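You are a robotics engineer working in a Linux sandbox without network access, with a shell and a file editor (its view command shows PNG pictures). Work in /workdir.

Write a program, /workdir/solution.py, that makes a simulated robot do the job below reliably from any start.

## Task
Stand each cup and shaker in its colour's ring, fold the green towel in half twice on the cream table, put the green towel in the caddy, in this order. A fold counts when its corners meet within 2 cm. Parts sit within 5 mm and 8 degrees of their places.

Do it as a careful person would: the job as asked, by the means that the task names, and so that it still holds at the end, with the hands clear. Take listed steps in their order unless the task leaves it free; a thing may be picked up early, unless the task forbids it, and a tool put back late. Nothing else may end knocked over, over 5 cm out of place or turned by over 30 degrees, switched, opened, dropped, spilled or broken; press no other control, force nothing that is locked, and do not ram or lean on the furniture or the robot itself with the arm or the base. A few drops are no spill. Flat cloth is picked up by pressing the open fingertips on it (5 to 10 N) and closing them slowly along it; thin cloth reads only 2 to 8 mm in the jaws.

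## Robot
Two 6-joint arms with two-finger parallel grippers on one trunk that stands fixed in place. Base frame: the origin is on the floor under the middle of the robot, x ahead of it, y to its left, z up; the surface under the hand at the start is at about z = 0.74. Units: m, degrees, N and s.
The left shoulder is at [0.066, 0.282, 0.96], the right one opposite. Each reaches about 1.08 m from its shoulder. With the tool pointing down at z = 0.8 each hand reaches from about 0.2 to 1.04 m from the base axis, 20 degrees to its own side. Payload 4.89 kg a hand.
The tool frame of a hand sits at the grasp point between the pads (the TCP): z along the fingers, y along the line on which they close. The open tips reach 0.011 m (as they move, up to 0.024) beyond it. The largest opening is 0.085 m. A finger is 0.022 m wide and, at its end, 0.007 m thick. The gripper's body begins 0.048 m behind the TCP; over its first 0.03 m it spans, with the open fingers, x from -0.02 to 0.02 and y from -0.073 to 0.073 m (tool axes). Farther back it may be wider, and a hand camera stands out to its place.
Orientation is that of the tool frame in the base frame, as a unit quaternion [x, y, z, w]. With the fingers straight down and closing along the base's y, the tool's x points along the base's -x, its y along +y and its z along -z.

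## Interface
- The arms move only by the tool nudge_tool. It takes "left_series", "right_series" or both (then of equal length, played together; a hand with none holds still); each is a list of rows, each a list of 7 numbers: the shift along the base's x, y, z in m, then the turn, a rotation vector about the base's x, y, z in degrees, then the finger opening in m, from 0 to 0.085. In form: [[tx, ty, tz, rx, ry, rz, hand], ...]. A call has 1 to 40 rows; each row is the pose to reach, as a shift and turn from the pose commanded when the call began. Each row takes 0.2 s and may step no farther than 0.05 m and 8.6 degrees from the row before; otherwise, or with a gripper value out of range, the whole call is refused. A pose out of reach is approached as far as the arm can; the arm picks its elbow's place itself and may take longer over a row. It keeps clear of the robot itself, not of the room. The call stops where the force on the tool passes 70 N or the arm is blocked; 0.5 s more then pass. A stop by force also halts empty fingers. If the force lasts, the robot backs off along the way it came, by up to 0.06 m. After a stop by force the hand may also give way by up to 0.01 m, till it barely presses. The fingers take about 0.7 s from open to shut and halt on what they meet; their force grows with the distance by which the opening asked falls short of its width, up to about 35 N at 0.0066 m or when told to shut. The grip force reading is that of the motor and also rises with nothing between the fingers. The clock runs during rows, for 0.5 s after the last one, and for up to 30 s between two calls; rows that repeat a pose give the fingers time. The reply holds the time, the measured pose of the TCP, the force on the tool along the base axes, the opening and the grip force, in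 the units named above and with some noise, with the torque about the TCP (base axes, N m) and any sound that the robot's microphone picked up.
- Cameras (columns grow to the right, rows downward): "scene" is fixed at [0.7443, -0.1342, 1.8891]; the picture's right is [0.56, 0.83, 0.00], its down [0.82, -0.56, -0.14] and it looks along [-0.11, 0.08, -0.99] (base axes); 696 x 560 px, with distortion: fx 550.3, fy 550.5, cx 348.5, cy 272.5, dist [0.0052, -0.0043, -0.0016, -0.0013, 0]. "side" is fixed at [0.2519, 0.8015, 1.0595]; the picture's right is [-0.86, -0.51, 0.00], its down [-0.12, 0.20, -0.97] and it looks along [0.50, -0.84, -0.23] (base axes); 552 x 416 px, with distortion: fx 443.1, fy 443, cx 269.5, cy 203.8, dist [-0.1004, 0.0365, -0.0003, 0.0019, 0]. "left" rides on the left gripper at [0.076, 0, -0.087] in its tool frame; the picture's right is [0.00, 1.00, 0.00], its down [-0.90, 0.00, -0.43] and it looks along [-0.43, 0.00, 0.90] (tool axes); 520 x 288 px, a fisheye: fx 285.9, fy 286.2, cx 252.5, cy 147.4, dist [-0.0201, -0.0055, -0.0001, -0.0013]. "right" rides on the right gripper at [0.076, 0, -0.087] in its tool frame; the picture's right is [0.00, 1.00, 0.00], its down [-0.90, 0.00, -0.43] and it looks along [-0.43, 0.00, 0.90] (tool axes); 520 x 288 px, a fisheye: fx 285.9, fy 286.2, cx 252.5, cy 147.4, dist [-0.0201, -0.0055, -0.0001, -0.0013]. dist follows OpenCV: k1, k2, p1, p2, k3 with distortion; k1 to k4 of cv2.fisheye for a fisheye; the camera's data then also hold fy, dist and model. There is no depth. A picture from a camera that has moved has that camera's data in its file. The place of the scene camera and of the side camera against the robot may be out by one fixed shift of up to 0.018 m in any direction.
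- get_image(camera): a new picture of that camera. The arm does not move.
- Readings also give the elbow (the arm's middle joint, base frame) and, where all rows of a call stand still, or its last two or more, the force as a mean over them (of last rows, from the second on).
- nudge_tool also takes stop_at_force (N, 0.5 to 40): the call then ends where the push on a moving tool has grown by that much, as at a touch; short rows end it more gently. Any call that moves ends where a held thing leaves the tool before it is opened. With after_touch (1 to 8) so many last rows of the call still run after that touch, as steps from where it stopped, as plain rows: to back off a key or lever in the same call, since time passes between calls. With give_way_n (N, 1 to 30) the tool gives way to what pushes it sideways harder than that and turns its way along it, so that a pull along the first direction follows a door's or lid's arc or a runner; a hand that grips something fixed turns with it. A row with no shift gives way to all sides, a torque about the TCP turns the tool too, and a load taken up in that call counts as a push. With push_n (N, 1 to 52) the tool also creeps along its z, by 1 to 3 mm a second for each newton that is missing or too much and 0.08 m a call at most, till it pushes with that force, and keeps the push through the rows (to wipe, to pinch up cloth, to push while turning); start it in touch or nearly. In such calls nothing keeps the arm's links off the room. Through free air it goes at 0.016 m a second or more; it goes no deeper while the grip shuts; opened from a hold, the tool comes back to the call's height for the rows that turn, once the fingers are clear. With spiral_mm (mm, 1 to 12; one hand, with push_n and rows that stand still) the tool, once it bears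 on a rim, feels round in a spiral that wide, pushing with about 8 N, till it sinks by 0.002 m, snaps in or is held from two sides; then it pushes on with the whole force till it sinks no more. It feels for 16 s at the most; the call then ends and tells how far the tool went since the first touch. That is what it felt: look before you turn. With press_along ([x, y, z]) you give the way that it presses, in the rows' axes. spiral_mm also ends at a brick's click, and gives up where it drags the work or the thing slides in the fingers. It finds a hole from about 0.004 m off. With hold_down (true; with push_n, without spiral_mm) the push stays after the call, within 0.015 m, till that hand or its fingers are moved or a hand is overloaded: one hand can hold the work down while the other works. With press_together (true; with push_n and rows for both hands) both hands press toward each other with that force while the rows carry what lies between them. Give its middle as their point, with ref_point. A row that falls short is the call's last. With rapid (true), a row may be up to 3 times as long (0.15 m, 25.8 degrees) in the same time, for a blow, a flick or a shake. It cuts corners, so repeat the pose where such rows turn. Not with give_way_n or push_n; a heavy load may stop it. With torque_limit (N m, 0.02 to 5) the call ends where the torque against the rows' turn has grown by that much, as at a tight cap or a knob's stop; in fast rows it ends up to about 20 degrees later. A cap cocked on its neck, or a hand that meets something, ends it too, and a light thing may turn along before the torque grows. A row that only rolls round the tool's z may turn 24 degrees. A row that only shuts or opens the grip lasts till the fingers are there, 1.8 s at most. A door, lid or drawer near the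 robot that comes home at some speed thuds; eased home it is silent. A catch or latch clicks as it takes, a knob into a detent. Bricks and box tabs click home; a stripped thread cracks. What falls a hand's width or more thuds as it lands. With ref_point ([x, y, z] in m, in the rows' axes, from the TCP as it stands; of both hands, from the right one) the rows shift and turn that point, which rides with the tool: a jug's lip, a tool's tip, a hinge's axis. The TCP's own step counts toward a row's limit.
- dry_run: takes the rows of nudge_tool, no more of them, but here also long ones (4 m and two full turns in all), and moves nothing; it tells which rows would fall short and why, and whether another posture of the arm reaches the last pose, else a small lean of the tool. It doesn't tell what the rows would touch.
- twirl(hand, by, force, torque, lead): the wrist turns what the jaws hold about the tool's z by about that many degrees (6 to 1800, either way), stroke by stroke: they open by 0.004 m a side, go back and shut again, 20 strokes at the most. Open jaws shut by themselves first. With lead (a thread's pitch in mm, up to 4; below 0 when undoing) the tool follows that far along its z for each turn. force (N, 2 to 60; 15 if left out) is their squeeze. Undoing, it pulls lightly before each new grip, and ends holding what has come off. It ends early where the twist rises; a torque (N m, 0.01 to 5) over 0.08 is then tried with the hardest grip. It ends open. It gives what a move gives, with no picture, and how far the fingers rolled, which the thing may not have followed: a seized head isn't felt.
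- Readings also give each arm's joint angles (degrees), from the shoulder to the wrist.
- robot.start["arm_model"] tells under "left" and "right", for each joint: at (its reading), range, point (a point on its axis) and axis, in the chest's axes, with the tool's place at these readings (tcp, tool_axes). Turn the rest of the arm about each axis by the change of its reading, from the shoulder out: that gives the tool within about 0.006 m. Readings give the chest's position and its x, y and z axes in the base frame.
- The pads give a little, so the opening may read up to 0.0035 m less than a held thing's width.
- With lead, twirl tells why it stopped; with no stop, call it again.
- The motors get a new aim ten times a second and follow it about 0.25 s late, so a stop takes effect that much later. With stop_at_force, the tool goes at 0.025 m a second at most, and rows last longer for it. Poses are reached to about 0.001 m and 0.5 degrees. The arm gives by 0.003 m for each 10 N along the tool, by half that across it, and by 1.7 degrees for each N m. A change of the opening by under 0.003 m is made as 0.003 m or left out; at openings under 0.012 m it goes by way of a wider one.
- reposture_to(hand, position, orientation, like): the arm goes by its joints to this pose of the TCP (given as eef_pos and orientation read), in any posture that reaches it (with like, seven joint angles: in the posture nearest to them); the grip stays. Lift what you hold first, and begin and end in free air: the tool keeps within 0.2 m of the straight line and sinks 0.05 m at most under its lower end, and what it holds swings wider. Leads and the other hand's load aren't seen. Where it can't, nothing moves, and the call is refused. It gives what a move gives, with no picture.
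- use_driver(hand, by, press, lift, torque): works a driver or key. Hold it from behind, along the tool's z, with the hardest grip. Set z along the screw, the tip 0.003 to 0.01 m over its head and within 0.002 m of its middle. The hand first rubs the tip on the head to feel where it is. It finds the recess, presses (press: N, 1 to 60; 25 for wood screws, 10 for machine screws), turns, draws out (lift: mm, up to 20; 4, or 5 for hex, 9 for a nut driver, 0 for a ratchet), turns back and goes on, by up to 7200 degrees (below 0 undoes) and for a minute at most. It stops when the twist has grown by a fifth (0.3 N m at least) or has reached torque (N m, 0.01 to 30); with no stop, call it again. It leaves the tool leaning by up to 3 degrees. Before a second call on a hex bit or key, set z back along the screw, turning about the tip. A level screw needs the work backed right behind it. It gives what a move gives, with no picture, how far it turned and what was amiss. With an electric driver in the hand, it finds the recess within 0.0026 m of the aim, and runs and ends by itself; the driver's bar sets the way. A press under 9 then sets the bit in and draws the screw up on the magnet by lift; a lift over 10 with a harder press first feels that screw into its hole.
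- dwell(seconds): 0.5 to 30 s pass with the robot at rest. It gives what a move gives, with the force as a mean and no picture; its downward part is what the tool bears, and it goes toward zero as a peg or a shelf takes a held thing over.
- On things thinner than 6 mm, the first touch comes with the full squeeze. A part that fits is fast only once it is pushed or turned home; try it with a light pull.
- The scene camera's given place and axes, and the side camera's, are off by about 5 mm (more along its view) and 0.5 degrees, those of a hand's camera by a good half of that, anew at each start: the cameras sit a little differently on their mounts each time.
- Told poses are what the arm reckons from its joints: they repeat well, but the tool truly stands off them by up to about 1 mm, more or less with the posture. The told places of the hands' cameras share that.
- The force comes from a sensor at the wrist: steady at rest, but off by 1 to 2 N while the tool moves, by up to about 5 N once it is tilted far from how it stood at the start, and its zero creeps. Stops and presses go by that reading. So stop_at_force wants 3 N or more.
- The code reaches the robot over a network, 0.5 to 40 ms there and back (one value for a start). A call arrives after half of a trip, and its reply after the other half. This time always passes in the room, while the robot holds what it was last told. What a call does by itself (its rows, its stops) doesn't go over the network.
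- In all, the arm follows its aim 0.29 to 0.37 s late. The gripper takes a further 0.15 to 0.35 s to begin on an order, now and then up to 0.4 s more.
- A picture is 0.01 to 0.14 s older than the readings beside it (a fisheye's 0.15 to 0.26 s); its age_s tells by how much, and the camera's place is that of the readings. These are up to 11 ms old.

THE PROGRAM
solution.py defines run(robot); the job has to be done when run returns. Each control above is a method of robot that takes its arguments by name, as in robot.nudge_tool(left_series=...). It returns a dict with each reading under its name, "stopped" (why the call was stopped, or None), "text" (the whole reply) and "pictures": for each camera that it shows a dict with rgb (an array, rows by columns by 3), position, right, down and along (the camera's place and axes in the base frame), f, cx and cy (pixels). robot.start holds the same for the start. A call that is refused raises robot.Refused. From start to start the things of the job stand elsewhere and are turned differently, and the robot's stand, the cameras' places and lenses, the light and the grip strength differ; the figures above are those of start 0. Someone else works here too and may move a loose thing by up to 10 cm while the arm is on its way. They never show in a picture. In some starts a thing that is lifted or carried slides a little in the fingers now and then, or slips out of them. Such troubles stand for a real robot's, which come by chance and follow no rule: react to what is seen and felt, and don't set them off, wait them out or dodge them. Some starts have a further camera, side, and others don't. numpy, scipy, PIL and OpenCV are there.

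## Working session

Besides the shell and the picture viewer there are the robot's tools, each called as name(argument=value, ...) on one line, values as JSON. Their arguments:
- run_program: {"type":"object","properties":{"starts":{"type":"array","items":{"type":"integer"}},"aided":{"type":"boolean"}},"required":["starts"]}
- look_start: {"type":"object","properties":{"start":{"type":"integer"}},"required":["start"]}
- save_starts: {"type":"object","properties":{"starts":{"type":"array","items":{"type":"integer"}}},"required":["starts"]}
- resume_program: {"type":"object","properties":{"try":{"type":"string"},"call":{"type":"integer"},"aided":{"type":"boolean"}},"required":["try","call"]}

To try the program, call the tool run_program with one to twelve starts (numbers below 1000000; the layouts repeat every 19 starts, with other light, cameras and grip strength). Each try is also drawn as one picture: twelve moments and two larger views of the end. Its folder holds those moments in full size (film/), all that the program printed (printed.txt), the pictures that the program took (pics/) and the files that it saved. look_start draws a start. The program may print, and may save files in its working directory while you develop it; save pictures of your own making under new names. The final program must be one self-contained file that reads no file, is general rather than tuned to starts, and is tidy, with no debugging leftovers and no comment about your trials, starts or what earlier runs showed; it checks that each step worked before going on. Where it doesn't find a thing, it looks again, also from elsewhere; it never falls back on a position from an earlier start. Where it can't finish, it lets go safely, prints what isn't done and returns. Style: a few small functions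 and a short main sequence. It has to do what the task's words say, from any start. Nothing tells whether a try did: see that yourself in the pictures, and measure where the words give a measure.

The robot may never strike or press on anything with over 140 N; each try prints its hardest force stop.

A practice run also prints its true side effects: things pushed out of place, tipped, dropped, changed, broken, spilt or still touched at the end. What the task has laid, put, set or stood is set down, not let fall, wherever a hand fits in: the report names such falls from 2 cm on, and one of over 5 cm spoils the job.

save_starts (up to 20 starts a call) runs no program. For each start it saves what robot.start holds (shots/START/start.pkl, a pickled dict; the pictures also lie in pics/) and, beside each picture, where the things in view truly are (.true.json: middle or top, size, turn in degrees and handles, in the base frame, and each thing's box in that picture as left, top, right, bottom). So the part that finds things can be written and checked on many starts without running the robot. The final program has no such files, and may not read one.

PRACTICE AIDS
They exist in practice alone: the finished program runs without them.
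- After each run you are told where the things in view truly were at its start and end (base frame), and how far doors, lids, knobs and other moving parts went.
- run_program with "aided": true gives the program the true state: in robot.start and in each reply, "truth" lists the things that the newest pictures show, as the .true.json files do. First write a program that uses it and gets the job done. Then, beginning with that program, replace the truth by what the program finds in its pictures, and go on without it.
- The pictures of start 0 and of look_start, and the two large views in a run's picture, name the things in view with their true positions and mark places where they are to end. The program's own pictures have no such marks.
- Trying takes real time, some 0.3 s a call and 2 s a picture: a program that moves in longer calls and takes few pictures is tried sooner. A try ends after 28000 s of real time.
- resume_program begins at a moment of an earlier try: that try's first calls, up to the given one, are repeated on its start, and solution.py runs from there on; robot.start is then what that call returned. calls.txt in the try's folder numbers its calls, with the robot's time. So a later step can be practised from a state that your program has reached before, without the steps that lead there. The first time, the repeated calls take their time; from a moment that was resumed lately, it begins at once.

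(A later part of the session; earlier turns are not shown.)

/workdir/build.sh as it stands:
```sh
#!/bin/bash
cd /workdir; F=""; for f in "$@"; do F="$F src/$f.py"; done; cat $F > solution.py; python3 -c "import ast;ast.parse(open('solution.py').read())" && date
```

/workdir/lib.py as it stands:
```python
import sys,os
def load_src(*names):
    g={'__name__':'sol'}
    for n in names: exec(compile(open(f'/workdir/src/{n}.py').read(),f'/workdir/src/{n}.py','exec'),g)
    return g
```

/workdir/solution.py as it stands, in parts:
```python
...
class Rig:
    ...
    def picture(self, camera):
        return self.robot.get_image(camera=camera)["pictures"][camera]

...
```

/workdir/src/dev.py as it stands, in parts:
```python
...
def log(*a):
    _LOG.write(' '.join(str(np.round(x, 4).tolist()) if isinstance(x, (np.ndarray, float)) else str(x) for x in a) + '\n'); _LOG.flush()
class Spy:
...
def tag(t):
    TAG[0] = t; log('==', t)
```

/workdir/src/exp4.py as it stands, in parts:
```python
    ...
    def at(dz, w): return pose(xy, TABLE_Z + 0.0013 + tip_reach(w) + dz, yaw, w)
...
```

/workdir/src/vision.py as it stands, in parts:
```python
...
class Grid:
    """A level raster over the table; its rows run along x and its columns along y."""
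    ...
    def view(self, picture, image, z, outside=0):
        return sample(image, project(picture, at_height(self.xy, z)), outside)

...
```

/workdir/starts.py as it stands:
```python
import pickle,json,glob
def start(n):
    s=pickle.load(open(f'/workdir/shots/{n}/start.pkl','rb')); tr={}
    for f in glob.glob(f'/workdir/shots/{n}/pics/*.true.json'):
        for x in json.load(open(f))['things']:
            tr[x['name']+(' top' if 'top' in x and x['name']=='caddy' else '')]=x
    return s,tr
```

View /workdir/v/o.png

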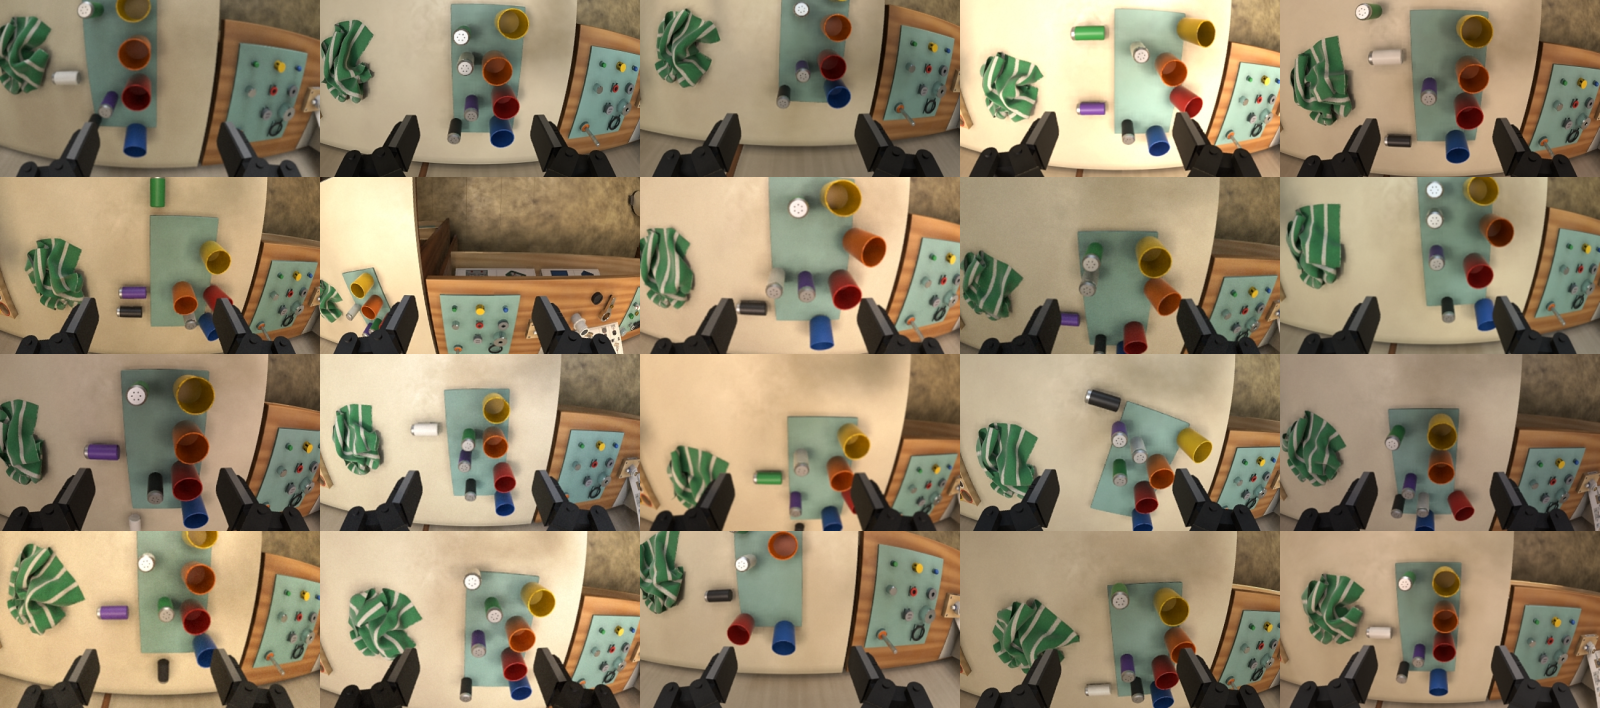

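```bash
cd /workdir && cat > src/core.py <<'E'
"""Stands the cups and shakers in their rings, folds the towel twice and lays it in the caddy."""
from dataclasses import dataclass, replace

import cv2
import numpy as np
from scipy import ndimage
from scipy.optimize import least_squares, linear_sum_assignment
from scipy.spatial import cKDTree
from scipy.spatial.transform import Rotation as Rot

HANDS = ("left", "right")
SIDE = {"left": 1.0, "right": -1.0}
OTHER = {"left": "right", "right": "left"}
UP = np.array([0.0, 0.0, 1.0])
TABLE_Z = 0.74
TABLE_HALF = np.array([0.4, 0.6])
FULL_OPEN = 0.085


class Failed(Exception):
    """A step did not work and cannot be repaired."""


def norm(v):
    return np.linalg.norm(v, axis=-1)


def unit(v):
    v = np.asarray(v, float)
    return v / np.maximum(norm(v), 1e-12)[..., None]


def dot(a, b):
    return (a * b).sum(axis=-1)


def heading(degrees):
    return np.stack([np.cos(np.radians(degrees)), np.sin(np.radians(degrees))], axis=-1)


def bearing(v):
    return np.degrees(np.arctan2(np.asarray(v)[..., 1], np.asarray(v)[..., 0]))


def wrap(degrees, period=360.0):
    return (degrees + period / 2) % period - period / 2


def across(v):
    return np.stack([-v[..., 1], v[..., 0]], axis=-1)


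def turned(xy, degrees):
    xy, (c, s) = np.asarray(xy, float), heading(degrees)
    return c * xy + s * across(xy)


def at_height(xy, z):
    xy = np.asarray(xy, float)[..., :2]
    return np.concatenate([xy, np.broadcast_to(z, xy.shape[:-1])[..., None]], axis=-1)


# ---------------------------------------------------------------- arms
# A pose is [x, y, z, lean_x, lean_y, yaw, opening]: the tool hangs straight down, is turned by
# yaw about the vertical, and then its wrist leans toward (lean_x, lean_y) by that many degrees.

DOWN = Rot.from_quat([0, 1, 0, 0])


def pose(xy, z, yaw=0.0, opening=FULL_OPEN, lean=(0.0, 0.0)):
    return np.array([xy[0], xy[1], z, lean[0], lean[1], yaw, opening], float)


def leaning(lean):
    return Rot.from_rotvec(at_height(across(lean), 0.0), degrees=True)


def rotation(q):
    return leaning(q[..., 3:5]) * Rot.from_rotvec(q[..., 5:6] * UP, degrees=True) * DOWN


def pose_of(position, turn, opening, near_yaw=0.0):
    back = -turn.apply(UP)
    lean = unit(back[..., :2]) * np.degrees(np.arccos(np.clip(back[..., 2:], -1, 1)))
    yaw = near_yaw + wrap(bearing((leaning(-lean) * turn).apply([-1, 0, 0])) - near_yaw)
    return np.concatenate([position, lean, np.stack(np.broadcast_arrays(yaw, opening), axis=-1)], axis=-1)


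def shifted(q, by):
    q = q.copy()
    q[..., :np.shape(by)[-1]] += by
    return q


def raised(q, by):
    return shifted(q, np.multiply.outer(by, UP))


def opened(q, opening):
    q = q.copy()
    q[..., 6] = opening
    return q


def tip_reach(opening):
    """How far the fingertips stand beyond the TCP."""
    return np.sqrt(0.0575 ** 2 - (opening / 2 - 0.0055) ** 2) - 0.033


class Rig:
    """Moves both arms through lists of poses and keeps track of where they were sent."""

    def __init__(self, robot):
        self.robot = robot
        self.reply = robot.start
        self.at = {h: pose((0, 0), 0, opening=min(robot.start[h + "_width"], FULL_OPEN)) for h in HANDS}
        self.at = {h: self.measured(h) for h in HANDS}

    def measured(self, hand):
        turn = Rot.from_quat(self.reply[hand + "_orientation"])
        return pose_of(self.reply[hand + "_eef_pos"], turn, self.at[hand][6], self.at[hand][5])

    def width(self, hand):
        return self.reply[hand + "_width"]

    def force(self, hand):
        return np.array(self.reply.get(hand + "_mean force", self.reply[hand + "_force"]))

    def move(self, paths, step=0.048, hold=0, **options):
        """Plays {hand: [poses]} together; returns why it ended early, or None."""
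        hands = list(paths)
        last, rows = np.array([self.at[h] for h in hands]), []
        for i in range(max(len(path) for path in paths.values())):
            goal = np.array([paths[h][min(i, len(paths[h]) - 1)] for h in hands])
            d = goal - last
            n = max(norm(d[:, :3]).max() / step, np.hypot(norm(d[:, 3:5]), 1.3 * d[:, 5]).max() / 8.3, 1)
            n = int(np.ceil(n - 1e-6))
            rows += [last + d * k / n for k in range(1, n + 1)]
            last = goal
        rows += rows[-1:] * hold
        while rows:
            swing = [abs(row - rows[0])[:, 3:6].sum(axis=1).max() for row in rows[:40]]
            count = next((i for i, s in enumerate(swing) if s > 160), len(swing))
            stop = self.play(hands, np.array(rows[:count]), options)
            if stop:
                return stop
            rows = rows[count:]
        return None

    def play(self, hands, rows, options):
        series = {}
        for i, h in enumerate(hands):
            turns = (rotation(rows[:, i]) * rotation(self.at[h]).inv()).as_rotvec(degrees=True)
            series[h + "_series"] = np.column_stack(
                [rows[:, i, :3] - self.at[h][:3], turns, np.clip(rows[:, i, 6], 0, FULL_OPEN)]).tolist()
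        try:
            self.reply = self.robot.nudge_tool(**series, **options)
        except self.robot.Refused as refusal:
            return f"refused: {refusal}"
        stop = self.reply["stopped"]
        for i, h in enumerate(hands):
            self.at[h] = rows[np.argmin(norm(rows[:, i, :3] - self.reply[h + "_eef_pos"])) if stop else -1, i].copy()
            self.at[h][6] = rows[-1, i, 6]
            real = self.measured(h)
            off = norm(real[:3] - self.at[h][:3])
            if off > 0.008 or (rotation(real) * rotation(self.at[h]).inv()).magnitude() > 0.07:
                stop = stop or "fell short"
            if stop or (off > 0.0007 and norm(self.force(h)) < 3):
                self.at[h] = real
        return stop

    def go(self, hand, *path, **options):
        return self.move({hand: path}, **options)

    def grip(self, hands, opening):
        self.move({h: [opened(self.at[h], opening)] for h in hands})

    def pictures(self, *cameras):
        self.reply = self.robot.dwell(seconds=0.5)
        return [self.robot.get_image(camera=camera)["pictures"][camera] for camera in cameras]


def hand_spheres(opening):
    """Spheres (x, y, z, radius in the tool frame) that enclose fingers, palm, camera and wrist."""
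    half, tip = opening / 2, tip_reach(opening)
    finger = [(x, half + r, tip - back, r) for x in (-0.007, 0.007)
              for back, r in ((0.004, 0.004), (0.016, 0.005), (0.03, 0.007))]
    finger += [(0, half + 0.013, tip - 0.046, 0.015), (0, 0.03 + 0.55 * half, -0.068, 0.021)]
    body = [(0, 0, -0.09, 0.04), (0, 0, -0.14, 0.042), (0, 0, -0.19, 0.046), (0, 0, -0.255, 0.06),
            (0.082, 0, -0.1, 0.027), (0.05, 0, -0.12, 0.025)]
    return np.array(finger + [(x, -y, z, r) for x, y, z, r in finger] + body)


def shoulder(hand):
    return np.array([0.06, SIDE[hand] * 0.42, 0.96])


def arm_shape(hand, poses):
    """For each pose: the spheres of hand and wrist, their radii, the reach left and the last joint's angle."""
    axes = rotation(poses).as_matrix()
    wrist = poses[:, :3] - 0.242 * axes[:, :, 2]
    out = (wrist - shoulder(hand))[:, :2]
    swing = bearing(out) + SIDE[hand] * np.degrees(np.arcsin(np.minimum(0.134 / norm(out), 1)))
    lateral = at_height(across(heading(swing)), 0.0)
    ahead = unit(np.cross(axes[:, :, 2], lateral))
    knee = wrist - 0.1 * ahead
    forearm = knee + SIDE[hand] * 0.127 * lateral
    local = hand_spheres(poses[0, 6])
    centres = np.concatenate([poses[:, None, :3] + np.einsum("nij,kj->nki", axes, local[:, :3]),
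                              np.stack([knee, forearm, forearm + SIDE[hand] * 0.02 * lateral], axis=1)], axis=1)
    roll = np.degrees(np.arccos(np.clip(-dot(axes[:, :, 0], ahead), -1, 1)))
    return (centres, np.append(local[:, 3], [0.06, 0.06, 0.05]), 0.817 - norm(forearm - shoulder(hand)),
            np.maximum(roll, abs(poses[:, 5] - swing)))


IMPOSSIBLE = 10.0


def risk(hand, poses, table, clouds=()):
    """A cost for each pose: 0 with room to spare all round, IMPOSSIBLE or more where it cannot be taken."""
    centres, radii, reach, roll = arm_shape(hand, poses)
    x, y, z = np.moveaxis(centres - at_height(table, TABLE_Z), -1, 0)
    walls = (np.minimum(TABLE_HALF[0] - x, y + TABLE_HALF[1]) - radii).min(axis=1)
    floor = (z - radii - 0.08 * (y > TABLE_HALF[1])).min(axis=1)
    margins = [(walls - 0.005) / 0.06, floor / 0.004, (reach - 0.004) / 0.035, (168 - roll) / 20]
    for tree, wanted in clouds:
        margins.append((tree.query(centres, distance_upper_bound=0.1)[0] - radii).min(axis=1) / wanted)
    lack = np.clip(1 - np.array(margins), 0, 5)
    return (lack ** 2).sum(axis=0) + IMPOSSIBLE * (lack > 1).any(axis=0)


def facing(hand, xy):
    """The yaw at which the last joint of that arm is in the middle of its range."""
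    out = np.asarray(xy)[..., :2] - shoulder(hand)[:2]
    return bearing(out) + SIDE[hand] * np.degrees(np.arcsin(np.minimum(0.134 / norm(out), 1)))
E
cat > src/move.py <<'E'


# ---------------------------------------------------------------- getting about

TRAVEL_Z = 0.905


def over(q):
    return raised(q, np.maximum(TRAVEL_Z - q[..., 2], 0))


def route(start, goal, table):
    """Up, away from the walls, across and down."""
    def inside(q):
        xy = np.minimum(np.maximum(q[:2], table + (-1, 0.19 - TABLE_HALF[1])), table + (TABLE_HALF[0] - 0.17, 1))
        return shifted(q, xy - q[:2])
    if abs(goal[5] - start[5]) < 10 and norm(goal[:2] - start[:2]) < 0.05:
        return [goal]
    return [over(start), inside(over(start)), inside(over(goal)), over(goal), goal]


def rest_pose(hand, table):
    return pose((0.42, table[1] + {"left": 0.48, "right": -0.32}[hand]), 1.0)


def view_pose(hand, target, distance, yaw, table):
    """A safe pose from which the hand's camera has the target in the clear part of its picture."""
    leans = [(0, 0)] + [tilt * heading(a) for tilt in (10, 20, 30, 40) for a in range(0, 360, 30)]
    poses = np.array([pose(target, 0, yaw, FULL_OPEN, lean) for lean in leans])
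    poses[:, :3] = target + rotation(poses).apply([0.15 * distance - 0.01, 0, -distance])
    poses[:, 5] = facing(hand, target) + np.clip(wrap(yaw - facing(hand, target)), -145, 145)
    cost = risk(hand, poses, table) + 0.01 * norm(poses[:, 3:5])
    return poses[np.argmin(cost)] if cost.min() < IMPOSSIBLE else None
E
cat > src/plan.py <<'E'


# ---------------------------------------------------------------- planning grasps

@dataclass(frozen=True)
class Piece:
    """A cup or shaker; its axis runs from its foot to its top."""
    colour: str
    foot_radius: float
    top_radius: float
    height: float
    cap: float = 0.0
    centre: np.ndarray = None
    axis: np.ndarray = None

    @property
    def name(self):
        return self.colour + (" shaker" if self.cap else " cup")

    def standing(self, xy, floor):
        return replace(self, centre=at_height(xy, floor + self.height / 2), axis=UP)

    def lying(self, xy, direction):
        slope = (self.top_radius - self.foot_radius) / self.height
        return replace(self, centre=at_height(xy, TABLE_Z + (self.foot_radius + self.top_radius) / 2),
                       axis=unit(at_height(heading(direction), slope)))

    def frame(self):
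        side = unit(np.cross(UP, self.axis) + (0, 1e-6, 0))
        return Rot.from_matrix(np.column_stack([np.cross(side, self.axis), side, self.axis]))

    def cloud(self):
        along, angle = (a.ravel() for a in np.meshgrid(np.linspace(0, 1, 12), np.arange(0, 360, 15)))
        radius = self.foot_radius + along * (self.top_radius - self.foot_radius)
        return self.centre + self.frame().apply(at_height(radius[:, None] * heading(angle), (along - 0.5) * self.height))


CUPS = [Piece(colour, 0.024, 0.0285, 0.07) for colour in ("red", "yellow", "blue", "orange")]
SHAKERS = [Piece(colour, 0.016, 0.016, 0.072, 0.012) for colour in ("white", "black", "green", "purple")]
PITCHES = np.arange(-120, 121, 7.5)
SPINS = np.arange(0, 360, 15)


def hover(q):
    """Where the hand waits before a grasp, with the piece in view."""
    return shifted(q, 0.085 * unit(UP - rotation(q).apply(UP)))


def grasps(hand, piece, slack, table, clouds):
    """For each pitch of the tool against the piece's axis: the best pose round that axis and its cost."""
    angles = np.stack(np.meshgrid(SPINS, PITCHES), axis=-1).reshape(-1, 2)
    turns = piece.frame() * Rot.from_euler("ZY", angles, degrees=True) * DOWN
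    width = 2 * piece.top_radius
    spots = piece.centre + 0.009 * piece.axis - (tip_reach(width) - 0.008) * turns.apply(UP)
    poses = pose_of(spots, turns, min(width + slack, FULL_OPEN), facing(hand, piece.centre))
    cost = np.full(len(poses), 10 * IMPOSSIBLE)
    fit = norm(poses[:, 3:5]) < 61
    q = poses[fit]
    stages = (q, opened(q, width), raised(q, 0.03), (q + hover(q)) / 2, hover(q), over(q), over(hover(q)))
    if fit.any():
        cost[fit] = np.max([risk(hand, stage, table, clouds) for stage in stages], axis=0)
        cost[fit] += (norm(q[:, 3:5]) / 110) ** 2 + (abs(q[:, 5] - facing(hand, piece.centre)) / 500) ** 2
    best = np.arange(len(PITCHES)) * len(SPINS) + cost.reshape(len(PITCHES), -1).argmin(axis=1)
    return poses[best], cost[best]


def plan_move(hand, piece, goal, table, clouds):
    """The cost of taking the piece to goal with that hand, and the hand's poses at both ends."""
    takes, take_cost = grasps(hand, piece, 0.022, table, clouds)
    leaves, leave_cost = grasps(hand, goal, 0.01, table, clouds)
    best = np.argmin(take_cost + leave_cost)
    return take_cost[best] + leave_cost[best], takes[best], leaves[best]
E
cat > t_plan.py <<'E'
import numpy as np,time
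from lib import load_src
from starts import start
globals().update({k:v for k,v in load_src('core','vision','move','plan').items() if k!='__name__'})
np.set_printoptions(precision=3,suppress=True,linewidth=200)
for n in (0,2,13):
    s,t=start(n); T=np.array(t['cream table']['top'][:2]); C=T+(0.065,-0.39)
    g=Grid(C+(0.118,0),(0.062,0.155),0.006); plate=cKDTree(at_height(g.xy.reshape(-1,2),0.771))
    placed=[]
    for k in (3,2,1,0,7,6,5,4):
        p=(CUPS+SHAKERS)[k]; xy=C+((0.14,0.0755)[k//4],0.105-0.07*(k%4))
        clouds=[(plate,0.004)]+([(cKDTree(np.vstack([x.cloud() for x in placed])),0.008)] if placed else [])
        for src in [p.standing(T+(-0.24,0),0.74)]+[p.lying(T+(-0.24,0),-90)]*(k>3):
            t0=time.time(); c,a,b=plan_move('right',src,p.standing(xy,0.746),T,clouds)
            print(n,p.name,round(c,2),a[2:6],b[2:6],round(time.time()-t0,2))
        placed.append(p.standing(xy,0.746))
E
python3 t_plan.py
```

```text
0 orange cup 0.22 [  0.794 -25.981 -15.     30.   ] [  0.8   0.   30.  -90. ] 0.05
0 blue cup 0.07 [  0.795 -12.99   -7.5    30.   ] [  0.801  -3.882  14.489 -75.   ] 0.07
0 yellow cup 0.01 [ 0.796 -0.    -0.    30.   ] [  0.802  -0.     -0.    -45.   ] 0.07
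0 red cup 0.01 [ 0.796 -0.    -0.    30.   ] [  0.802  -0.     -0.    -45.   ] 0.07
0 purple shaker 0.24 [  0.797 -32.476 -18.75   30.   ] [  0.803 -18.75   32.476 -60.   ] 0.07
0 purple shaker 0.4 [  0.767   0.    -45.    -90.   ] [  0.802 -22.5    38.971 -60.   ] 0.06
0 green shaker 0.09 [  0.799 -19.486 -11.25   30.   ] [  0.805 -15.91   15.91  -45.   ] 0.09
0 green shaker 0.4 [  0.767   0.    -45.    -90.   ] [  0.802 -38.971  22.5   -30.   ] 0.08
0 black shaker 0.0 [ 0.801 -0.    -0.    30.   ] [  0.807  -0.     -0.    -15.   ] 0.09
0 black shaker 0.4 [  0.767   0.    -45.    -90.   ] [  0.802 -43.467  11.647 -15.   ] 0.08
0 white shaker 0.0 [ 0.801 -0.    -0.    30.   ] [ 0.807 -0.    -0.    -0.   ] 0.08
0 white shaker 0.4 [  0.767   0.    -45.    -90.   ] [  0.802 -45.     -0.     -0.   ] 0.07
2 orange cup 0.16 [  0.794 -25.981 -15.     30.   ] [  0.8    -7.765  28.978 -75.   ] 0.05
2 blue cup 0.04 [  0.795 -12.99   -7.5    30.   ] [  0.801 -10.607  10.607 -45.   ] 0.07
2 yellow cup 0.0 [ 0.796 -0.    -0.    30.   ] [  0.802  -0.     -0.    -45.   ] 0.07
2 red cup 0.0 [ 0.796 -0.    -0.    30.   ] [  0.802  -0.     -0.    -45.   ] 0.07
2 purple shaker 0.15 [  0.798 -25.981 -15.     30.   ] [  0.804 -15.     25.981 -60.   ] 0.07
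2 purple shaker 0.39 [  0.767   0.    -45.    -90.   ] [  0.802 -31.82   31.82  -45.   ] 0.06
2 green shaker 0.04 [  0.8  -12.99  -7.5   30.  ] [  0.806 -10.607  10.607 -45.   ] 0.09
2 green shaker 0.39 [  0.767   0.    -45.    -90.   ] [  0.802 -38.971  22.5   -30.   ] 0.07
2 black shaker 0.0 [ 0.801 -0.    -0.    30.   ] [  0.807  -0.     -0.    -15.   ] 0.08
2 black shaker 0.39 [  0.767   0.    -45.    -90.   ] [  0.802 -43.467  11.647 -15.   ] 0.07
2 white shaker 0.0 [ 0.801 -0.    -0.    30.   ] [  0.807  -0.     -0.    -15.   ] 0.08
2 white shaker 0.39 [  0.767   0.    -45.    -90.   ] [  0.802 -43.467  11.647 -15.   ] 0.06
13 orange cup 0.16 [  0.794 -28.978  -7.765  15.   ] [  0.8    -7.765  28.978 -75.   ] 0.05
13 blue cup 0.04 [  0.795 -14.489  -3.882  15.   ] [  0.801 -10.607  10.607 -45.   ] 0.07
13 yellow cup 0.01 [ 0.796 -7.244 -1.941 15.   ] [  0.802  -5.303   5.303 -45.   ] 0.07
13 red cup 0.01 [ 0.796 -7.244 -1.941 15.   ] [  0.802  -5.303   5.303 -45.   ] 0.07
13 purple shaker 0.15 [  0.798 -28.978  -7.765  15.   ] [  0.804 -15.     25.981 -60.   ] 0.07
13 purple shaker 0.38 [  0.767   0.    -45.    -90.   ] [  0.802 -31.82   31.82  -45.   ] 0.06
13 green shaker 0.04 [  0.8   -14.489  -3.882  15.   ] [  0.806 -10.607  10.607 -45.   ] 0.08
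13 green shaker 0.38 [  0.767   0.    -45.    -90.   ] [  0.802 -43.467  11.647 -15.   ] 0.07
13 black shaker 0.0 [ 0.801 -0.    -0.    15.   ] [  0.807  -0.     -0.    -15.   ] 0.09
13 black shaker 0.38 [  0.767   0.    -45.    -90.   ] [  0.802 -43.467  11.647 -15.   ] 0.07
13 white shaker 0.0 [ 0.801 -0.    -0.    15.   ] [  0.807  -0.     -0.    -15.   ] 0.08
13 white shaker 0.38 [  0.767   0.    -45.    -90.   ] [  0.802 -43.467  11.647 -15.   ] 0.07
```

```bash
cd /workdir && cat > src/exp5.py <<'E'
NAMES = {'red cup': 'red picnic cup', 'yellow cup': 'yellow picnic cup', 'blue cup': 'blue picnic cup', 'orange cup': 'orange picnic cup',
         'white shaker': 'salt shaker', 'black shaker': 'pepper shaker', 'green shaker': 'herb shaker', 'purple shaker': 'spice shaker'}
def run(robot):
    rig = Rig(Spy(robot)); tr = rig.robot.truth
    T = np.array(tr['cream table']['top'])[:2]; C = T + (0.065, -0.39)
    tag('survey')
    for yaws in ((-90, 0), (0, -100), (90, 90), (None, -170)):
        paths = {}
        if yaws[0] is not None: paths['left'] = [view_pose('left', at_height(T + (0.08, 0.36), 0.76), 0.28, yaws[0], T)]
        paths['right'] = [view_pose('right', at_height(C + (0.1, 0), 0.77), 0.25 if yaws[1] == 0 else 0.14, yaws[1], T)]
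        log(*[p[0] for p in paths.values()])
        rig.move(paths); rig.pictures(*paths)
    rig.move({h: [rest_pose(h, T)] for h in HANDS}); rig.pictures('scene')
    def true(p):
        x = tr[NAMES[p.name]]; c = np.array(x['centre'])
        if x['tilt'] > 60:
            d = c[:2] - tr['cup board']['centre'][:2]; a = x['yaw'] + 90 * np.arange(4)
            return replace(p.lying(c, max(a, key=lambda a: heading(a) @ (d * (0.5, 1)))))
        return replace(p, centre=c, axis=UP)
    g = Grid(C + (0.118, 0), (0.062, 0.155), 0.006); plate = cKDTree(at_height(g.xy.reshape(-1, 2), 0.771))
    everything = CUPS + SHAKERS
    cups = [k for k in (3, 2, 1, 0) if tr[NAMES[everything[k].name]]['tilt'] < 3][:1]
    for k in cups + [4, 5]:
        p = true(everything[k]); ring = p.standing(C + ((0.14, 0.0755)[k // 4], 0.105 - 0.07 * (k % 4)), 0.746)
        for hand in HANDS:
            p = true(everything[k])
            clouds = [(plate, 0.004), (cKDTree(np.vstack([true(x).cloud() for x in everything if x is not everything[k]])), 0.012)]
            goal = p.standing(T + (-0.24, 0), 0.74) if hand == 'left' else ring
            c, a, b = plan_move(hand, p, goal, T, clouds); tag(f'{p.name} {hand}'); log('PLAN', c, a, b)
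            if c > IMPOSSIBLE: break
            rig.go(hand, *route(rig.at[hand], hover(a), T)); tag(f'{p.name} hover'); rig.pictures(hand)
            if rig.go(hand, a, stop_at_force=6): rig.go(hand, over(rig.at[hand])); break
            shut = 2 * p.top_radius - 0.007
            rig.grip([hand], shut); log('grip', rig.reply[hand + '_finger_force'])
            rig.go(hand, *route(rig.at[hand], raised(opened(b, shut), 0.036), T)); tag(f'{p.name} held'); rig.pictures(hand)
            log('true held', tr[NAMES[p.name]]['centre'], tr[NAMES[p.name]]['tilt'], 'want', goal.centre + 0.036 * UP)
            if not rig.go(hand, raised(opened(b, shut), 0.004), stop_at_force=4, step=0.003 if hand == 'right' else 0.02):
                rig.go(hand, raised(opened(b, shut), -0.003), stop_at_force=4, step=0.002)
            rig.grip([hand], b[6]); rig.go(hand, hover(b)); tag(f'{p.name} left'); rig.pictures(hand)
            log('true put', tr[NAMES[p.name]]['centre'], tr[NAMES[p.name]]['tilt'], 'want', goal.centre)
            rig.go(hand, *route(rig.at[hand], rest_pose(hand, T), T))
E
./build.sh core vision move plan dev exp5
```

```text
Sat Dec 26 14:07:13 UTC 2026
```

run_program(starts=[19,21,22,25,30,32,34,35], aided=true)

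```text
start 19: the program ran to its end; ended at 205 s after 112 calls; force stops 0; side effects: none; picture: runs/011_start19/film.png
truly, at the start (base frame, m): red picnic cup middle [0.746, 0.391, 0.783], turned -90.0 degrees; yellow picnic cup middle [0.576, 0.391, 0.783], turned -90.0 degrees; blue picnic cup middle [0.884, 0.379, 0.78], turned 60.0 degrees; orange picnic cup middle [0.661, 0.391, 0.783], turned -90.0 degrees; salt shaker middle [0.725, 0.213, 0.756], turned -1.0 degrees; pepper shaker middle [0.842, 0.274, 0.784], turned 76.0 degrees; herb shaker middle [0.576, 0.306, 0.784], turned -90.0 degrees; spice shaker middle [0.778, 0.325, 0.784], turned 13.0 degrees; green towel middle [0.666, 0.052, 0.762], its own corners [[0.666, 0.12, 0.741], [0.765, -0.011, 0.743], [0.693, 0.018, 0.794], [0.605, 0.183, 0.741]], 24% lying open; cream table top [0.639, -0.039, 0.74], turned 90.0 degrees; caddy top [0.642, -0.429, 0.746], turned -90.0 degrees; cup board middle [0.704, 0.351, 0.744], turned -90.0 degrees; green outlet valve middle [0.689, 0.665, 0.757], turned -90.0 degrees; chrome valve cover middle [0.759, 0.665, 0.759], turned -90.0 degrees; caddy middle [0.704, -0.429, 0.758], turned -90.0 degrees; orange plunger middle [0.894, 0.665, 0.797], turned -90.0 degrees
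truly, at the end (base frame, m): red picnic cup middle [0.746, 0.391, 0.783], turned -90.0 degrees; yellow picnic cup middle [0.576, 0.391, 0.783], turned -90.0 degrees; blue picnic cup middle [0.884, 0.379, 0.78], turned 60.0 degrees; orange picnic cup middle [0.332, -0.111, 0.775], turned -147.0 degrees; salt shaker middle [0.689, -0.246, 0.776], turned 49.0 degrees; pepper shaker middle [0.779, -0.394, 0.782], turned -8.0 degrees; herb shaker middle [0.576, 0.306, 0.784], turned -90.0 degrees; spice shaker middle [0.778, 0.325, 0.784], turned 13.0 degrees; green towel middle [0.666, 0.052, 0.762], its own corners [[0.666, 0.12, 0.741], [0.765, -0.011, 0.743], [0.693, 0.018, 0.794], [0.605, 0.183, 0.741]], 24% lying open; cream table top [0.639, -0.039, 0.74], turned 90.0 degrees; caddy top [0.642, -0.429, 0.746], turned -90.0 degrees; cup board middle [0.704, 0.351, 0.744], turned -90.0 degrees; caddy middle [0.704, -0.429, 0.758], turned -90.0 degrees; green outlet valve middle [0.689, 0.665, 0.757], turned -90.0 degrees

start 21: the program ran to its end; ended at 225 s after 114 calls; force stops 0; side effects: none; picture: runs/011_start21/film.png
truly, at the start (base frame, m): red picnic cup middle [0.702, 0.319, 0.783], turned -93.0 degrees; yellow picnic cup middle [0.532, 0.327, 0.783], turned -93.0 degrees; blue picnic cup middle [0.773, 0.338, 0.783], turned 85.0 degrees; orange picnic cup middle [0.617, 0.323, 0.783], turned -93.0 degrees; salt shaker middle [0.582, 0.25, 0.784], turned -10.0 degrees; pepper shaker middle [0.787, 0.21, 0.784], turned 5.0 degrees; herb shaker middle [0.528, 0.242, 0.784], turned -93.0 degrees; spice shaker middle [0.721, 0.255, 0.784], turned 70.0 degrees; green towel middle [0.665, -0.093, 0.762], its own corners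 [[0.695, -0.024, 0.741], [0.749, -0.178, 0.744], [0.688, -0.136, 0.783], [0.649, 0.045, 0.741]], 25% lying open; cream table top [0.589, -0.139, 0.74], turned 90.0 degrees; caddy top [0.592, -0.529, 0.746], turned -90.0 degrees; caddy middle [0.654, -0.529, 0.758], turned -90.0 degrees; cup board middle [0.658, 0.281, 0.744], turned -93.0 degrees
truly, at the end (base frame, m): red picnic cup middle [0.702, 0.319, 0.783], turned -93.0 degrees; yellow picnic cup middle [0.532, 0.327, 0.783], turned -93.0 degrees; blue picnic cup middle [0.773, 0.338, 0.783], turned 85.0 degrees; orange picnic cup middle [0.797, -0.637, 0.781], turned 116.0 degrees; salt shaker middle [0.734, -0.425, 0.782], turned -100.0 degrees; pepper shaker middle [0.438, -0.017, 0.756], turned -111.0 degrees; herb shaker middle [0.528, 0.242, 0.784], turned -93.0 degrees; spice shaker middle [0.721, 0.255, 0.784], turned 70.0 degrees; green towel middle [0.665, -0.093, 0.762], its own corners [[0.695, -0.024, 0.741], [0.749, -0.178, 0.744], [0.688, -0.136, 0.783], [0.649, 0.045, 0.741]], 25% lying open; cream table top [0.589, -0.139, 0.74], turned 90.0 degrees; caddy top [0.596, -0.529, 0.746], turned -91.0 degrees; cup board middle [0.658, 0.281, 0.744], turned -93.0 degrees; caddy middle [0.658, -0.529, 0.758], turned -91.0 degrees; green outlet valve middle [0.639, 0.565, 0.757], turned -90.0 degrees; chrome valve cover middle [0.709, 0.565, 0.759], turned -90.0 degrees; yellow ball cage middle [0.639, 0.645, 0.759], turned -90.0 degrees

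start 22: the program ran to its end; ended at 196 s after 110 calls; force stops 0; side effects: none; picture: runs/011_start22/film.png
truly, at the start (base frame, m): red picnic cup middle [0.744, 0.344, 0.781], turned 112.0 degrees; yellow picnic cup middle [0.576, 0.344, 0.781], turned 170.0 degrees; blue picnic cup middle [0.864, 0.287, 0.783], turned -81.0 degrees; orange picnic cup middle [0.661, 0.291, 0.783], turned -90.0 degrees; salt shaker middle [0.627, 0.222, 0.784], turned -13.0 degrees; pepper shaker middle [0.831, 0.206, 0.784], turned -90.0 degrees; herb shaker middle [0.592, 0.115, 0.756], turned 0.0 degrees; spice shaker middle [0.78, 0.113, 0.756], turned -178.0 degrees; green towel middle [0.731, -0.136, 0.762], its own corners [[0.741, -0.061, 0.746], [0.825, -0.203, 0.746], [0.761, -0.185, 0.793], [0.697, -0.007, 0.741]], 22% lying open; cream table top [0.639, -0.139, 0.74], turned 90.0 degrees; caddy top [0.642, -0.529, 0.746], turned -90.0 degrees; cup board middle [0.704, 0.251, 0.744], turned -90.0 degrees; caddy middle [0.704, -0.529, 0.758], turned -90.0 degrees
truly, at the end (base frame, m): red picnic cup middle [0.744, 0.344, 0.781], turned 112.0 degrees; yellow picnic cup middle [0.576, 0.344, 0.781], turned 170.0 degrees; blue picnic cup middle [0.864, 0.287, 0.783], turned -81.0 degrees; orange picnic cup middle [0.845, -0.635, 0.781], turned 135.0 degrees; salt shaker middle [0.781, -0.425, 0.782], turned -88.0 degrees; pepper shaker middle [0.78, -0.495, 0.782], turned -180.0 degrees; herb shaker middle [0.592, 0.115, 0.756], turned 0.0 degrees; spice shaker middle [0.78, 0.113, 0.756], turned -178.0 degrees; green towel middle [0.731, -0.136, 0.762], its own corners [[0.741, -0.061, 0.746], [0.825, -0.203, 0.746], [0.761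, -0.185, 0.793], [0.697, -0.007, 0.741]], 22% lying open; cream table top [0.639, -0.139, 0.74], turned 90.0 degrees; caddy top [0.642, -0.529, 0.746], turned -90.0 degrees; cup board middle [0.704, 0.251, 0.744], turned -90.0 degrees; caddy middle [0.704, -0.529, 0.758], turned -90.0 degrees; green outlet valve middle [0.689, 0.565, 0.757], turned -90.0 degrees

start 25: the program ran to its end; ended at 196 s after 111 calls; force stops 0; side effects: none; picture: runs/011_start25/film.png
truly, at the start (base frame, m): red picnic cup middle [0.752, 0.282, 0.783], turned 172.0 degrees; yellow picnic cup middle [0.597, 0.221, 0.783], turned -82.0 degrees; blue picnic cup middle [0.849, 0.258, 0.783], turned -82.0 degrees; orange picnic cup middle [0.681, 0.234, 0.783], turned -82.0 degrees; salt shaker middle [0.721, 0.122, 0.784], turned 34.0 degrees; pepper shaker middle [0.877, 0.199, 0.784], turned 68.0 degrees; herb shaker middle [0.781, 0.209, 0.784], turned -1.0 degrees; spice shaker middle [0.812, 0.161, 0.784], turned -55.0 degrees; green towel middle [0.725, -0.101, 0.762], its own corners [[0.782, -0.037, 0.741], [0.8, -0.18, 0.745], [0.739, -0.14, 0.799], [0.705, 0.039, 0.741]], 24% lying open; cream table top [0.639, -0.189, 0.74], turned 90.0 degrees; caddy top [0.642, -0.579, 0.746], turned -90.0 degrees; yellow ball cage middle [0.689, 0.595, 0.759], turned -90.0 degrees; green outlet valve middle [0.689, 0.515, 0.757], turned -90.0 degrees; blue valve ball middle [0.689, 0.675, 0.762], turned -90.0 degrees
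truly, at the end (base frame, m): red picnic cup middle [0.752, 0.282, 0.783], turned 172.0 degrees; yellow picnic cup middle [0.597, 0.221, 0.783], turned -82.0 degrees; blue picnic cup middle [0.849, 0.258, 0.783], turned -82.0 degrees; orange picnic cup middle [0.844, -0.685, 0.781], turned 129.0 degrees; salt shaker middle [0.78, -0.474, 0.782], turned -26.0 degrees; pepper shaker middle [0.779, -0.545, 0.782], turned 8.0 degrees; herb shaker middle [0.781, 0.209, 0.784], turned -1.0 degrees; spice shaker middle [0.812, 0.161, 0.784], turned -55.0 degrees; green towel middle [0.725, -0.101, 0.762], its own corners [[0.782, -0.037, 0.741], [0.8, -0.18, 0.745], [0.739, -0.14, 0.799], [0.705, 0.039, 0.741]], 24% lying open; cream table top [0.639, -0.189, 0.74], turned 90.0 degrees; caddy top [0.642, -0.579, 0.746], turned -90.0 degrees; caddy middle [0.704, -0.579, 0.758], turned -90.0 degrees; cup board middle [0.729, 0.2, 0.744], turned -82.0 degrees

start 30: the program ran to its end; ended at 204 s after 112 calls; force stops 0; side effects: none; picture: runs/011_start30/film.png
truly, at the start (base frame, m): red picnic cup middle [0.82, 0.471, 0.783], turned -138.0 degrees; yellow picnic cup middle [0.628, 0.439, 0.783], turned -89.0 degrees; blue picnic cup middle [0.917, 0.481, 0.783], turned -18.0 degrees; orange picnic cup middle [0.713, 0.441, 0.783], turned -89.0 degrees; salt shaker middle [0.692, 0.264, 0.756], turned 179.0 degrees; pepper shaker middle [0.865, 0.381, 0.784], turned 66.0 degrees; herb shaker middle [0.708, 0.379, 0.784], turned -110.0 degrees; spice shaker middle [0.766, 0.369, 0.784], turned -79.0 degrees; green towel middle [0.738, 0.013, 0.762], its own corners [[0.73, 0.093, 0.75], [0.852, 0.001, 0.743], [0.794, -0.029,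 0.793], [0.619, 0.103, 0.741]], 24% lying open; cream table top [0.689, 0.011, 0.74], turned 90.0 degrees; caddy top [0.692, -0.379, 0.746], turned -90.0 degrees; cup board middle [0.757, 0.401, 0.744], turned -89.0 degrees
truly, at the end (base frame, m): red picnic cup middle [0.82, 0.471, 0.783], turned -138.0 degrees; yellow picnic cup middle [0.628, 0.439, 0.783], turned -89.0 degrees; blue picnic cup middle [0.917, 0.481, 0.783], turned -18.0 degrees; orange picnic cup middle [0.894, -0.484, 0.781], turned 91.0 degrees; salt shaker middle [0.83, -0.274, 0.782], turned 158.0 degrees; pepper shaker middle [0.829, -0.345, 0.782], turned -20.0 degrees; herb shaker middle [0.708, 0.379, 0.784], turned -110.0 degrees; spice shaker middle [0.766, 0.369, 0.784], turned -79.0 degrees; green towel middle [0.738, 0.013, 0.762], its own corners [[0.73, 0.093, 0.75], [0.852, 0.001, 0.743], [0.794, -0.029, 0.793], [0.619, 0.103, 0.741]], 24% lying open; cream table top [0.689, 0.011, 0.74], turned 90.0 degrees; caddy top [0.692, -0.379, 0.746], turned -90.0 degrees; cup board middle [0.757, 0.401, 0.744], turned -89.0 degrees; caddy middle [0.754, -0.379, 0.758], turned -90.0 degrees

start 32: the program ran to its end; ended at 197 s after 111 calls; force stops 0; side effects: none; picture: runs/011_start32/film.png
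truly, at the start (base frame, m): red picnic cup middle [0.863, 0.195, 0.783], turned -108.0 degrees; yellow picnic cup middle [0.716, 0.298, 0.781], turned 87.0 degrees; blue picnic cup middle [0.96, 0.195, 0.783], turned -67.0 degrees; orange picnic cup middle [0.782, 0.221, 0.783], turned -108.0 degrees; salt shaker middle [0.726, 0.168, 0.784], turned -7.0 degrees; pepper shaker middle [0.625, 0.093, 0.756], turned -18.0 degrees; herb shaker middle [0.784, 0.129, 0.784], turned -180.0 degrees; spice shaker middle [0.689, 0.127, 0.784], turned 79.0 degrees; green towel middle [0.798, -0.204, 0.763], its own corners [[0.803, -0.128, 0.741], [0.911, -0.25, 0.743], [0.806, -0.22, 0.797], [0.715, -0.073, 0.741]], 26% lying open; cream table top [0.739, -0.189, 0.74], turned 90.0 degrees; caddy top [0.742, -0.579, 0.746], turned -90.0 degrees; cup board middle [0.81, 0.17, 0.744], turned -108.0 degrees; caddy middle [0.804, -0.579, 0.758], turned -90.0 degrees
truly, at the end (base frame, m): red picnic cup middle [0.863, 0.195, 0.783], turned -108.0 degrees; yellow picnic cup middle [0.716, 0.298, 0.781], turned 87.0 degrees; blue picnic cup middle [0.96, 0.195, 0.783], turned -67.0 degrees; orange picnic cup middle [0.944, -0.684, 0.781], turned 117.0 degrees; salt shaker middle [0.88, -0.473, 0.782], turned -97.0 degrees; pepper shaker middle [0.879, -0.544, 0.782], turned 12.0 degrees; herb shaker middle [0.784, 0.129, 0.784], turned -180.0 degrees; spice shaker middle [0.689, 0.127, 0.784], turned 79.0 degrees; green towel middle [0.798, -0.204, 0.763], its own corners [[0.803, -0.128, 0.741], [0.911, -0.25, 0.743], [0.806, -0.22, 0.797], [0.715, -0.073, 0.741]], 26% lying open; cream table top [0.739, -0.189, 0.74], turned 90.0 degrees; caddy top [0.742, -0.579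, 0.746], turned -90.0 degrees

start 34: the program ran to its end; ended at 167 s after 82 calls; force stops 0; side effects: none; picture: runs/011_start34/film.png
truly, at the start (base frame, m): red picnic cup middle [0.696, 0.241, 0.783], turned -90.0 degrees; yellow picnic cup middle [0.526, 0.241, 0.783], turned -90.0 degrees; blue picnic cup middle [0.786, 0.279, 0.783], turned -106.0 degrees; orange picnic cup middle [0.611, 0.241, 0.783], turned -90.0 degrees; salt shaker middle [0.584, 0.143, 0.784], turned -25.0 degrees; pepper shaker middle [0.877, 0.181, 0.756], turned -89.0 degrees; herb shaker middle [0.681, 0.18, 0.784], turned -6.0 degrees; spice shaker middle [0.7, 0.061, 0.756], turned 0.0 degrees; green towel middle [0.642, -0.162, 0.763], its own corners [[0.692, -0.101, 0.741], [0.713, -0.262, 0.744], [0.642, -0.201, 0.808], [0.671, -0.01, 0.741]], 26% lying open; cream table top [0.589, -0.189, 0.74], turned 90.0 degrees; caddy top [0.592, -0.579, 0.746], turned -90.0 degrees; cup board middle [0.654, 0.201, 0.744], turned -90.0 degrees; caddy middle [0.654, -0.579, 0.758], turned -90.0 degrees; green outlet valve middle [0.639, 0.515, 0.757], turned -90.0 degrees
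truly, at the end (base frame, m): red picnic cup middle [0.696, 0.241, 0.783], turned -90.0 degrees; yellow picnic cup middle [0.526, 0.241, 0.783], turned -90.0 degrees; blue picnic cup middle [0.786, 0.279, 0.783], turned -106.0 degrees; orange picnic cup middle [0.571, -0.546, 0.774], turned -90.0 degrees; salt shaker middle [0.64, -0.383, 0.756], turned -22.0 degrees; pepper shaker middle [0.877, 0.181, 0.756], turned -89.0 degrees; herb shaker middle [0.681, 0.18, 0.784], turned -6.0 degrees; spice shaker middle [0.7, 0.061, 0.756], turned 0.0 degrees; green towel middle [0.642, -0.162, 0.763], its own corners [[0.692, -0.101, 0.741], [0.713, -0.262, 0.744], [0.642, -0.201, 0.808], [0.671, -0.01, 0.741]], 26% lying open; cream table top [0.589, -0.189, 0.74], turned 90.0 degrees; caddy top [0.592, -0.579, 0.746], turned -90.0 degrees; cup board middle [0.654, 0.201, 0.744], turned -90.0 degrees; caddy middle [0.654, -0.579, 0.758], turned -90.0 degrees; green outlet valve middle [0.639, 0.515, 0.757], turned -90.0 degrees; chrome valve cover middle [0.709, 0.515, 0.759], turned -90.0 degrees; yellow ball cage middle [0.639, 0.595, 0.759], turned -90.0 degrees

start 35: the program ran to its end; ended at 197 s after 111 calls; force stops 0; side effects: none; picture: runs/011_start35/film.png
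truly, at the start (base frame, m): red picnic cup middle [0.808, 0.441, 0.783], turned -93.0 degrees; yellow picnic cup middle [0.642, 0.475, 0.783], turned 62.0 degrees; blue picnic cup middle [0.886, 0.469, 0.783], turned 85.0 degrees; orange picnic cup middle [0.723, 0.445, 0.783], turned -93.0 degrees; salt shaker middle [0.604, 0.344, 0.784], turned 178.0 degrees; pepper shaker middle [0.901, 0.324, 0.784], turned -94.0 degrees; herb shaker middle [0.668, 0.385, 0.784], turned -135.0 degrees; spice shaker middle [0.749, 0.356, 0.784], turned 178.0 degrees; green towel middle [0.728, 0.09, 0.761], its own corners [[0.751, 0.156, 0.741], [0.797, -0.001, 0.744], [0.744, 0.038, 0.791], [0.709, 0.222, 0.741]], 23% lying open; cream table top [0.689, 0.011, 0.74], turned 90.0 degrees; caddy top [0.692, -0.379, 0.746], turned -90.0 degrees; cup board middle [0.764, 0.403, 0.744], turned -93.0 degrees; caddy middle [0.754, -0.379, 0.758], turned -90.0 degrees
truly, at the end (base frame, m): red picnic cup middle [0.808, 0.441, 0.783], turned -93.0 degrees; yellow picnic cup middle [0.642, 0.475, 0.783], turned 62.0 degrees; blue picnic cup middle [0.886, 0.469, 0.783], turned 85.0 degrees; orange picnic cup middle [0.895, -0.484, 0.781], turned 118.0 degrees; salt shaker middle [0.829, -0.274, 0.782], turned 119.0 degrees; pepper shaker middle [0.83, -0.344, 0.782], turned 176.0 degrees; herb shaker middle [0.668, 0.385, 0.784], turned -135.0 degrees; spice shaker middle [0.749, 0.356, 0.784], turned 178.0 degrees; green towel middle [0.728, 0.09, 0.761], its own corners [[0.751, 0.156, 0.741], [0.797, -0.001, 0.744], [0.744, 0.038, 0.791], [0.709, 0.222, 0.741]], 23% lying open; cream table top [0.689, 0.011, 0.74], turned 90.0 degrees; caddy top [0.692, -0.379, 0.746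], turned -90.0 degrees; cup board middle [0.764, 0.403, 0.744], turned -93.0 degrees; caddy middle [0.754, -0.379, 0.758], turned -90.0 degrees
```

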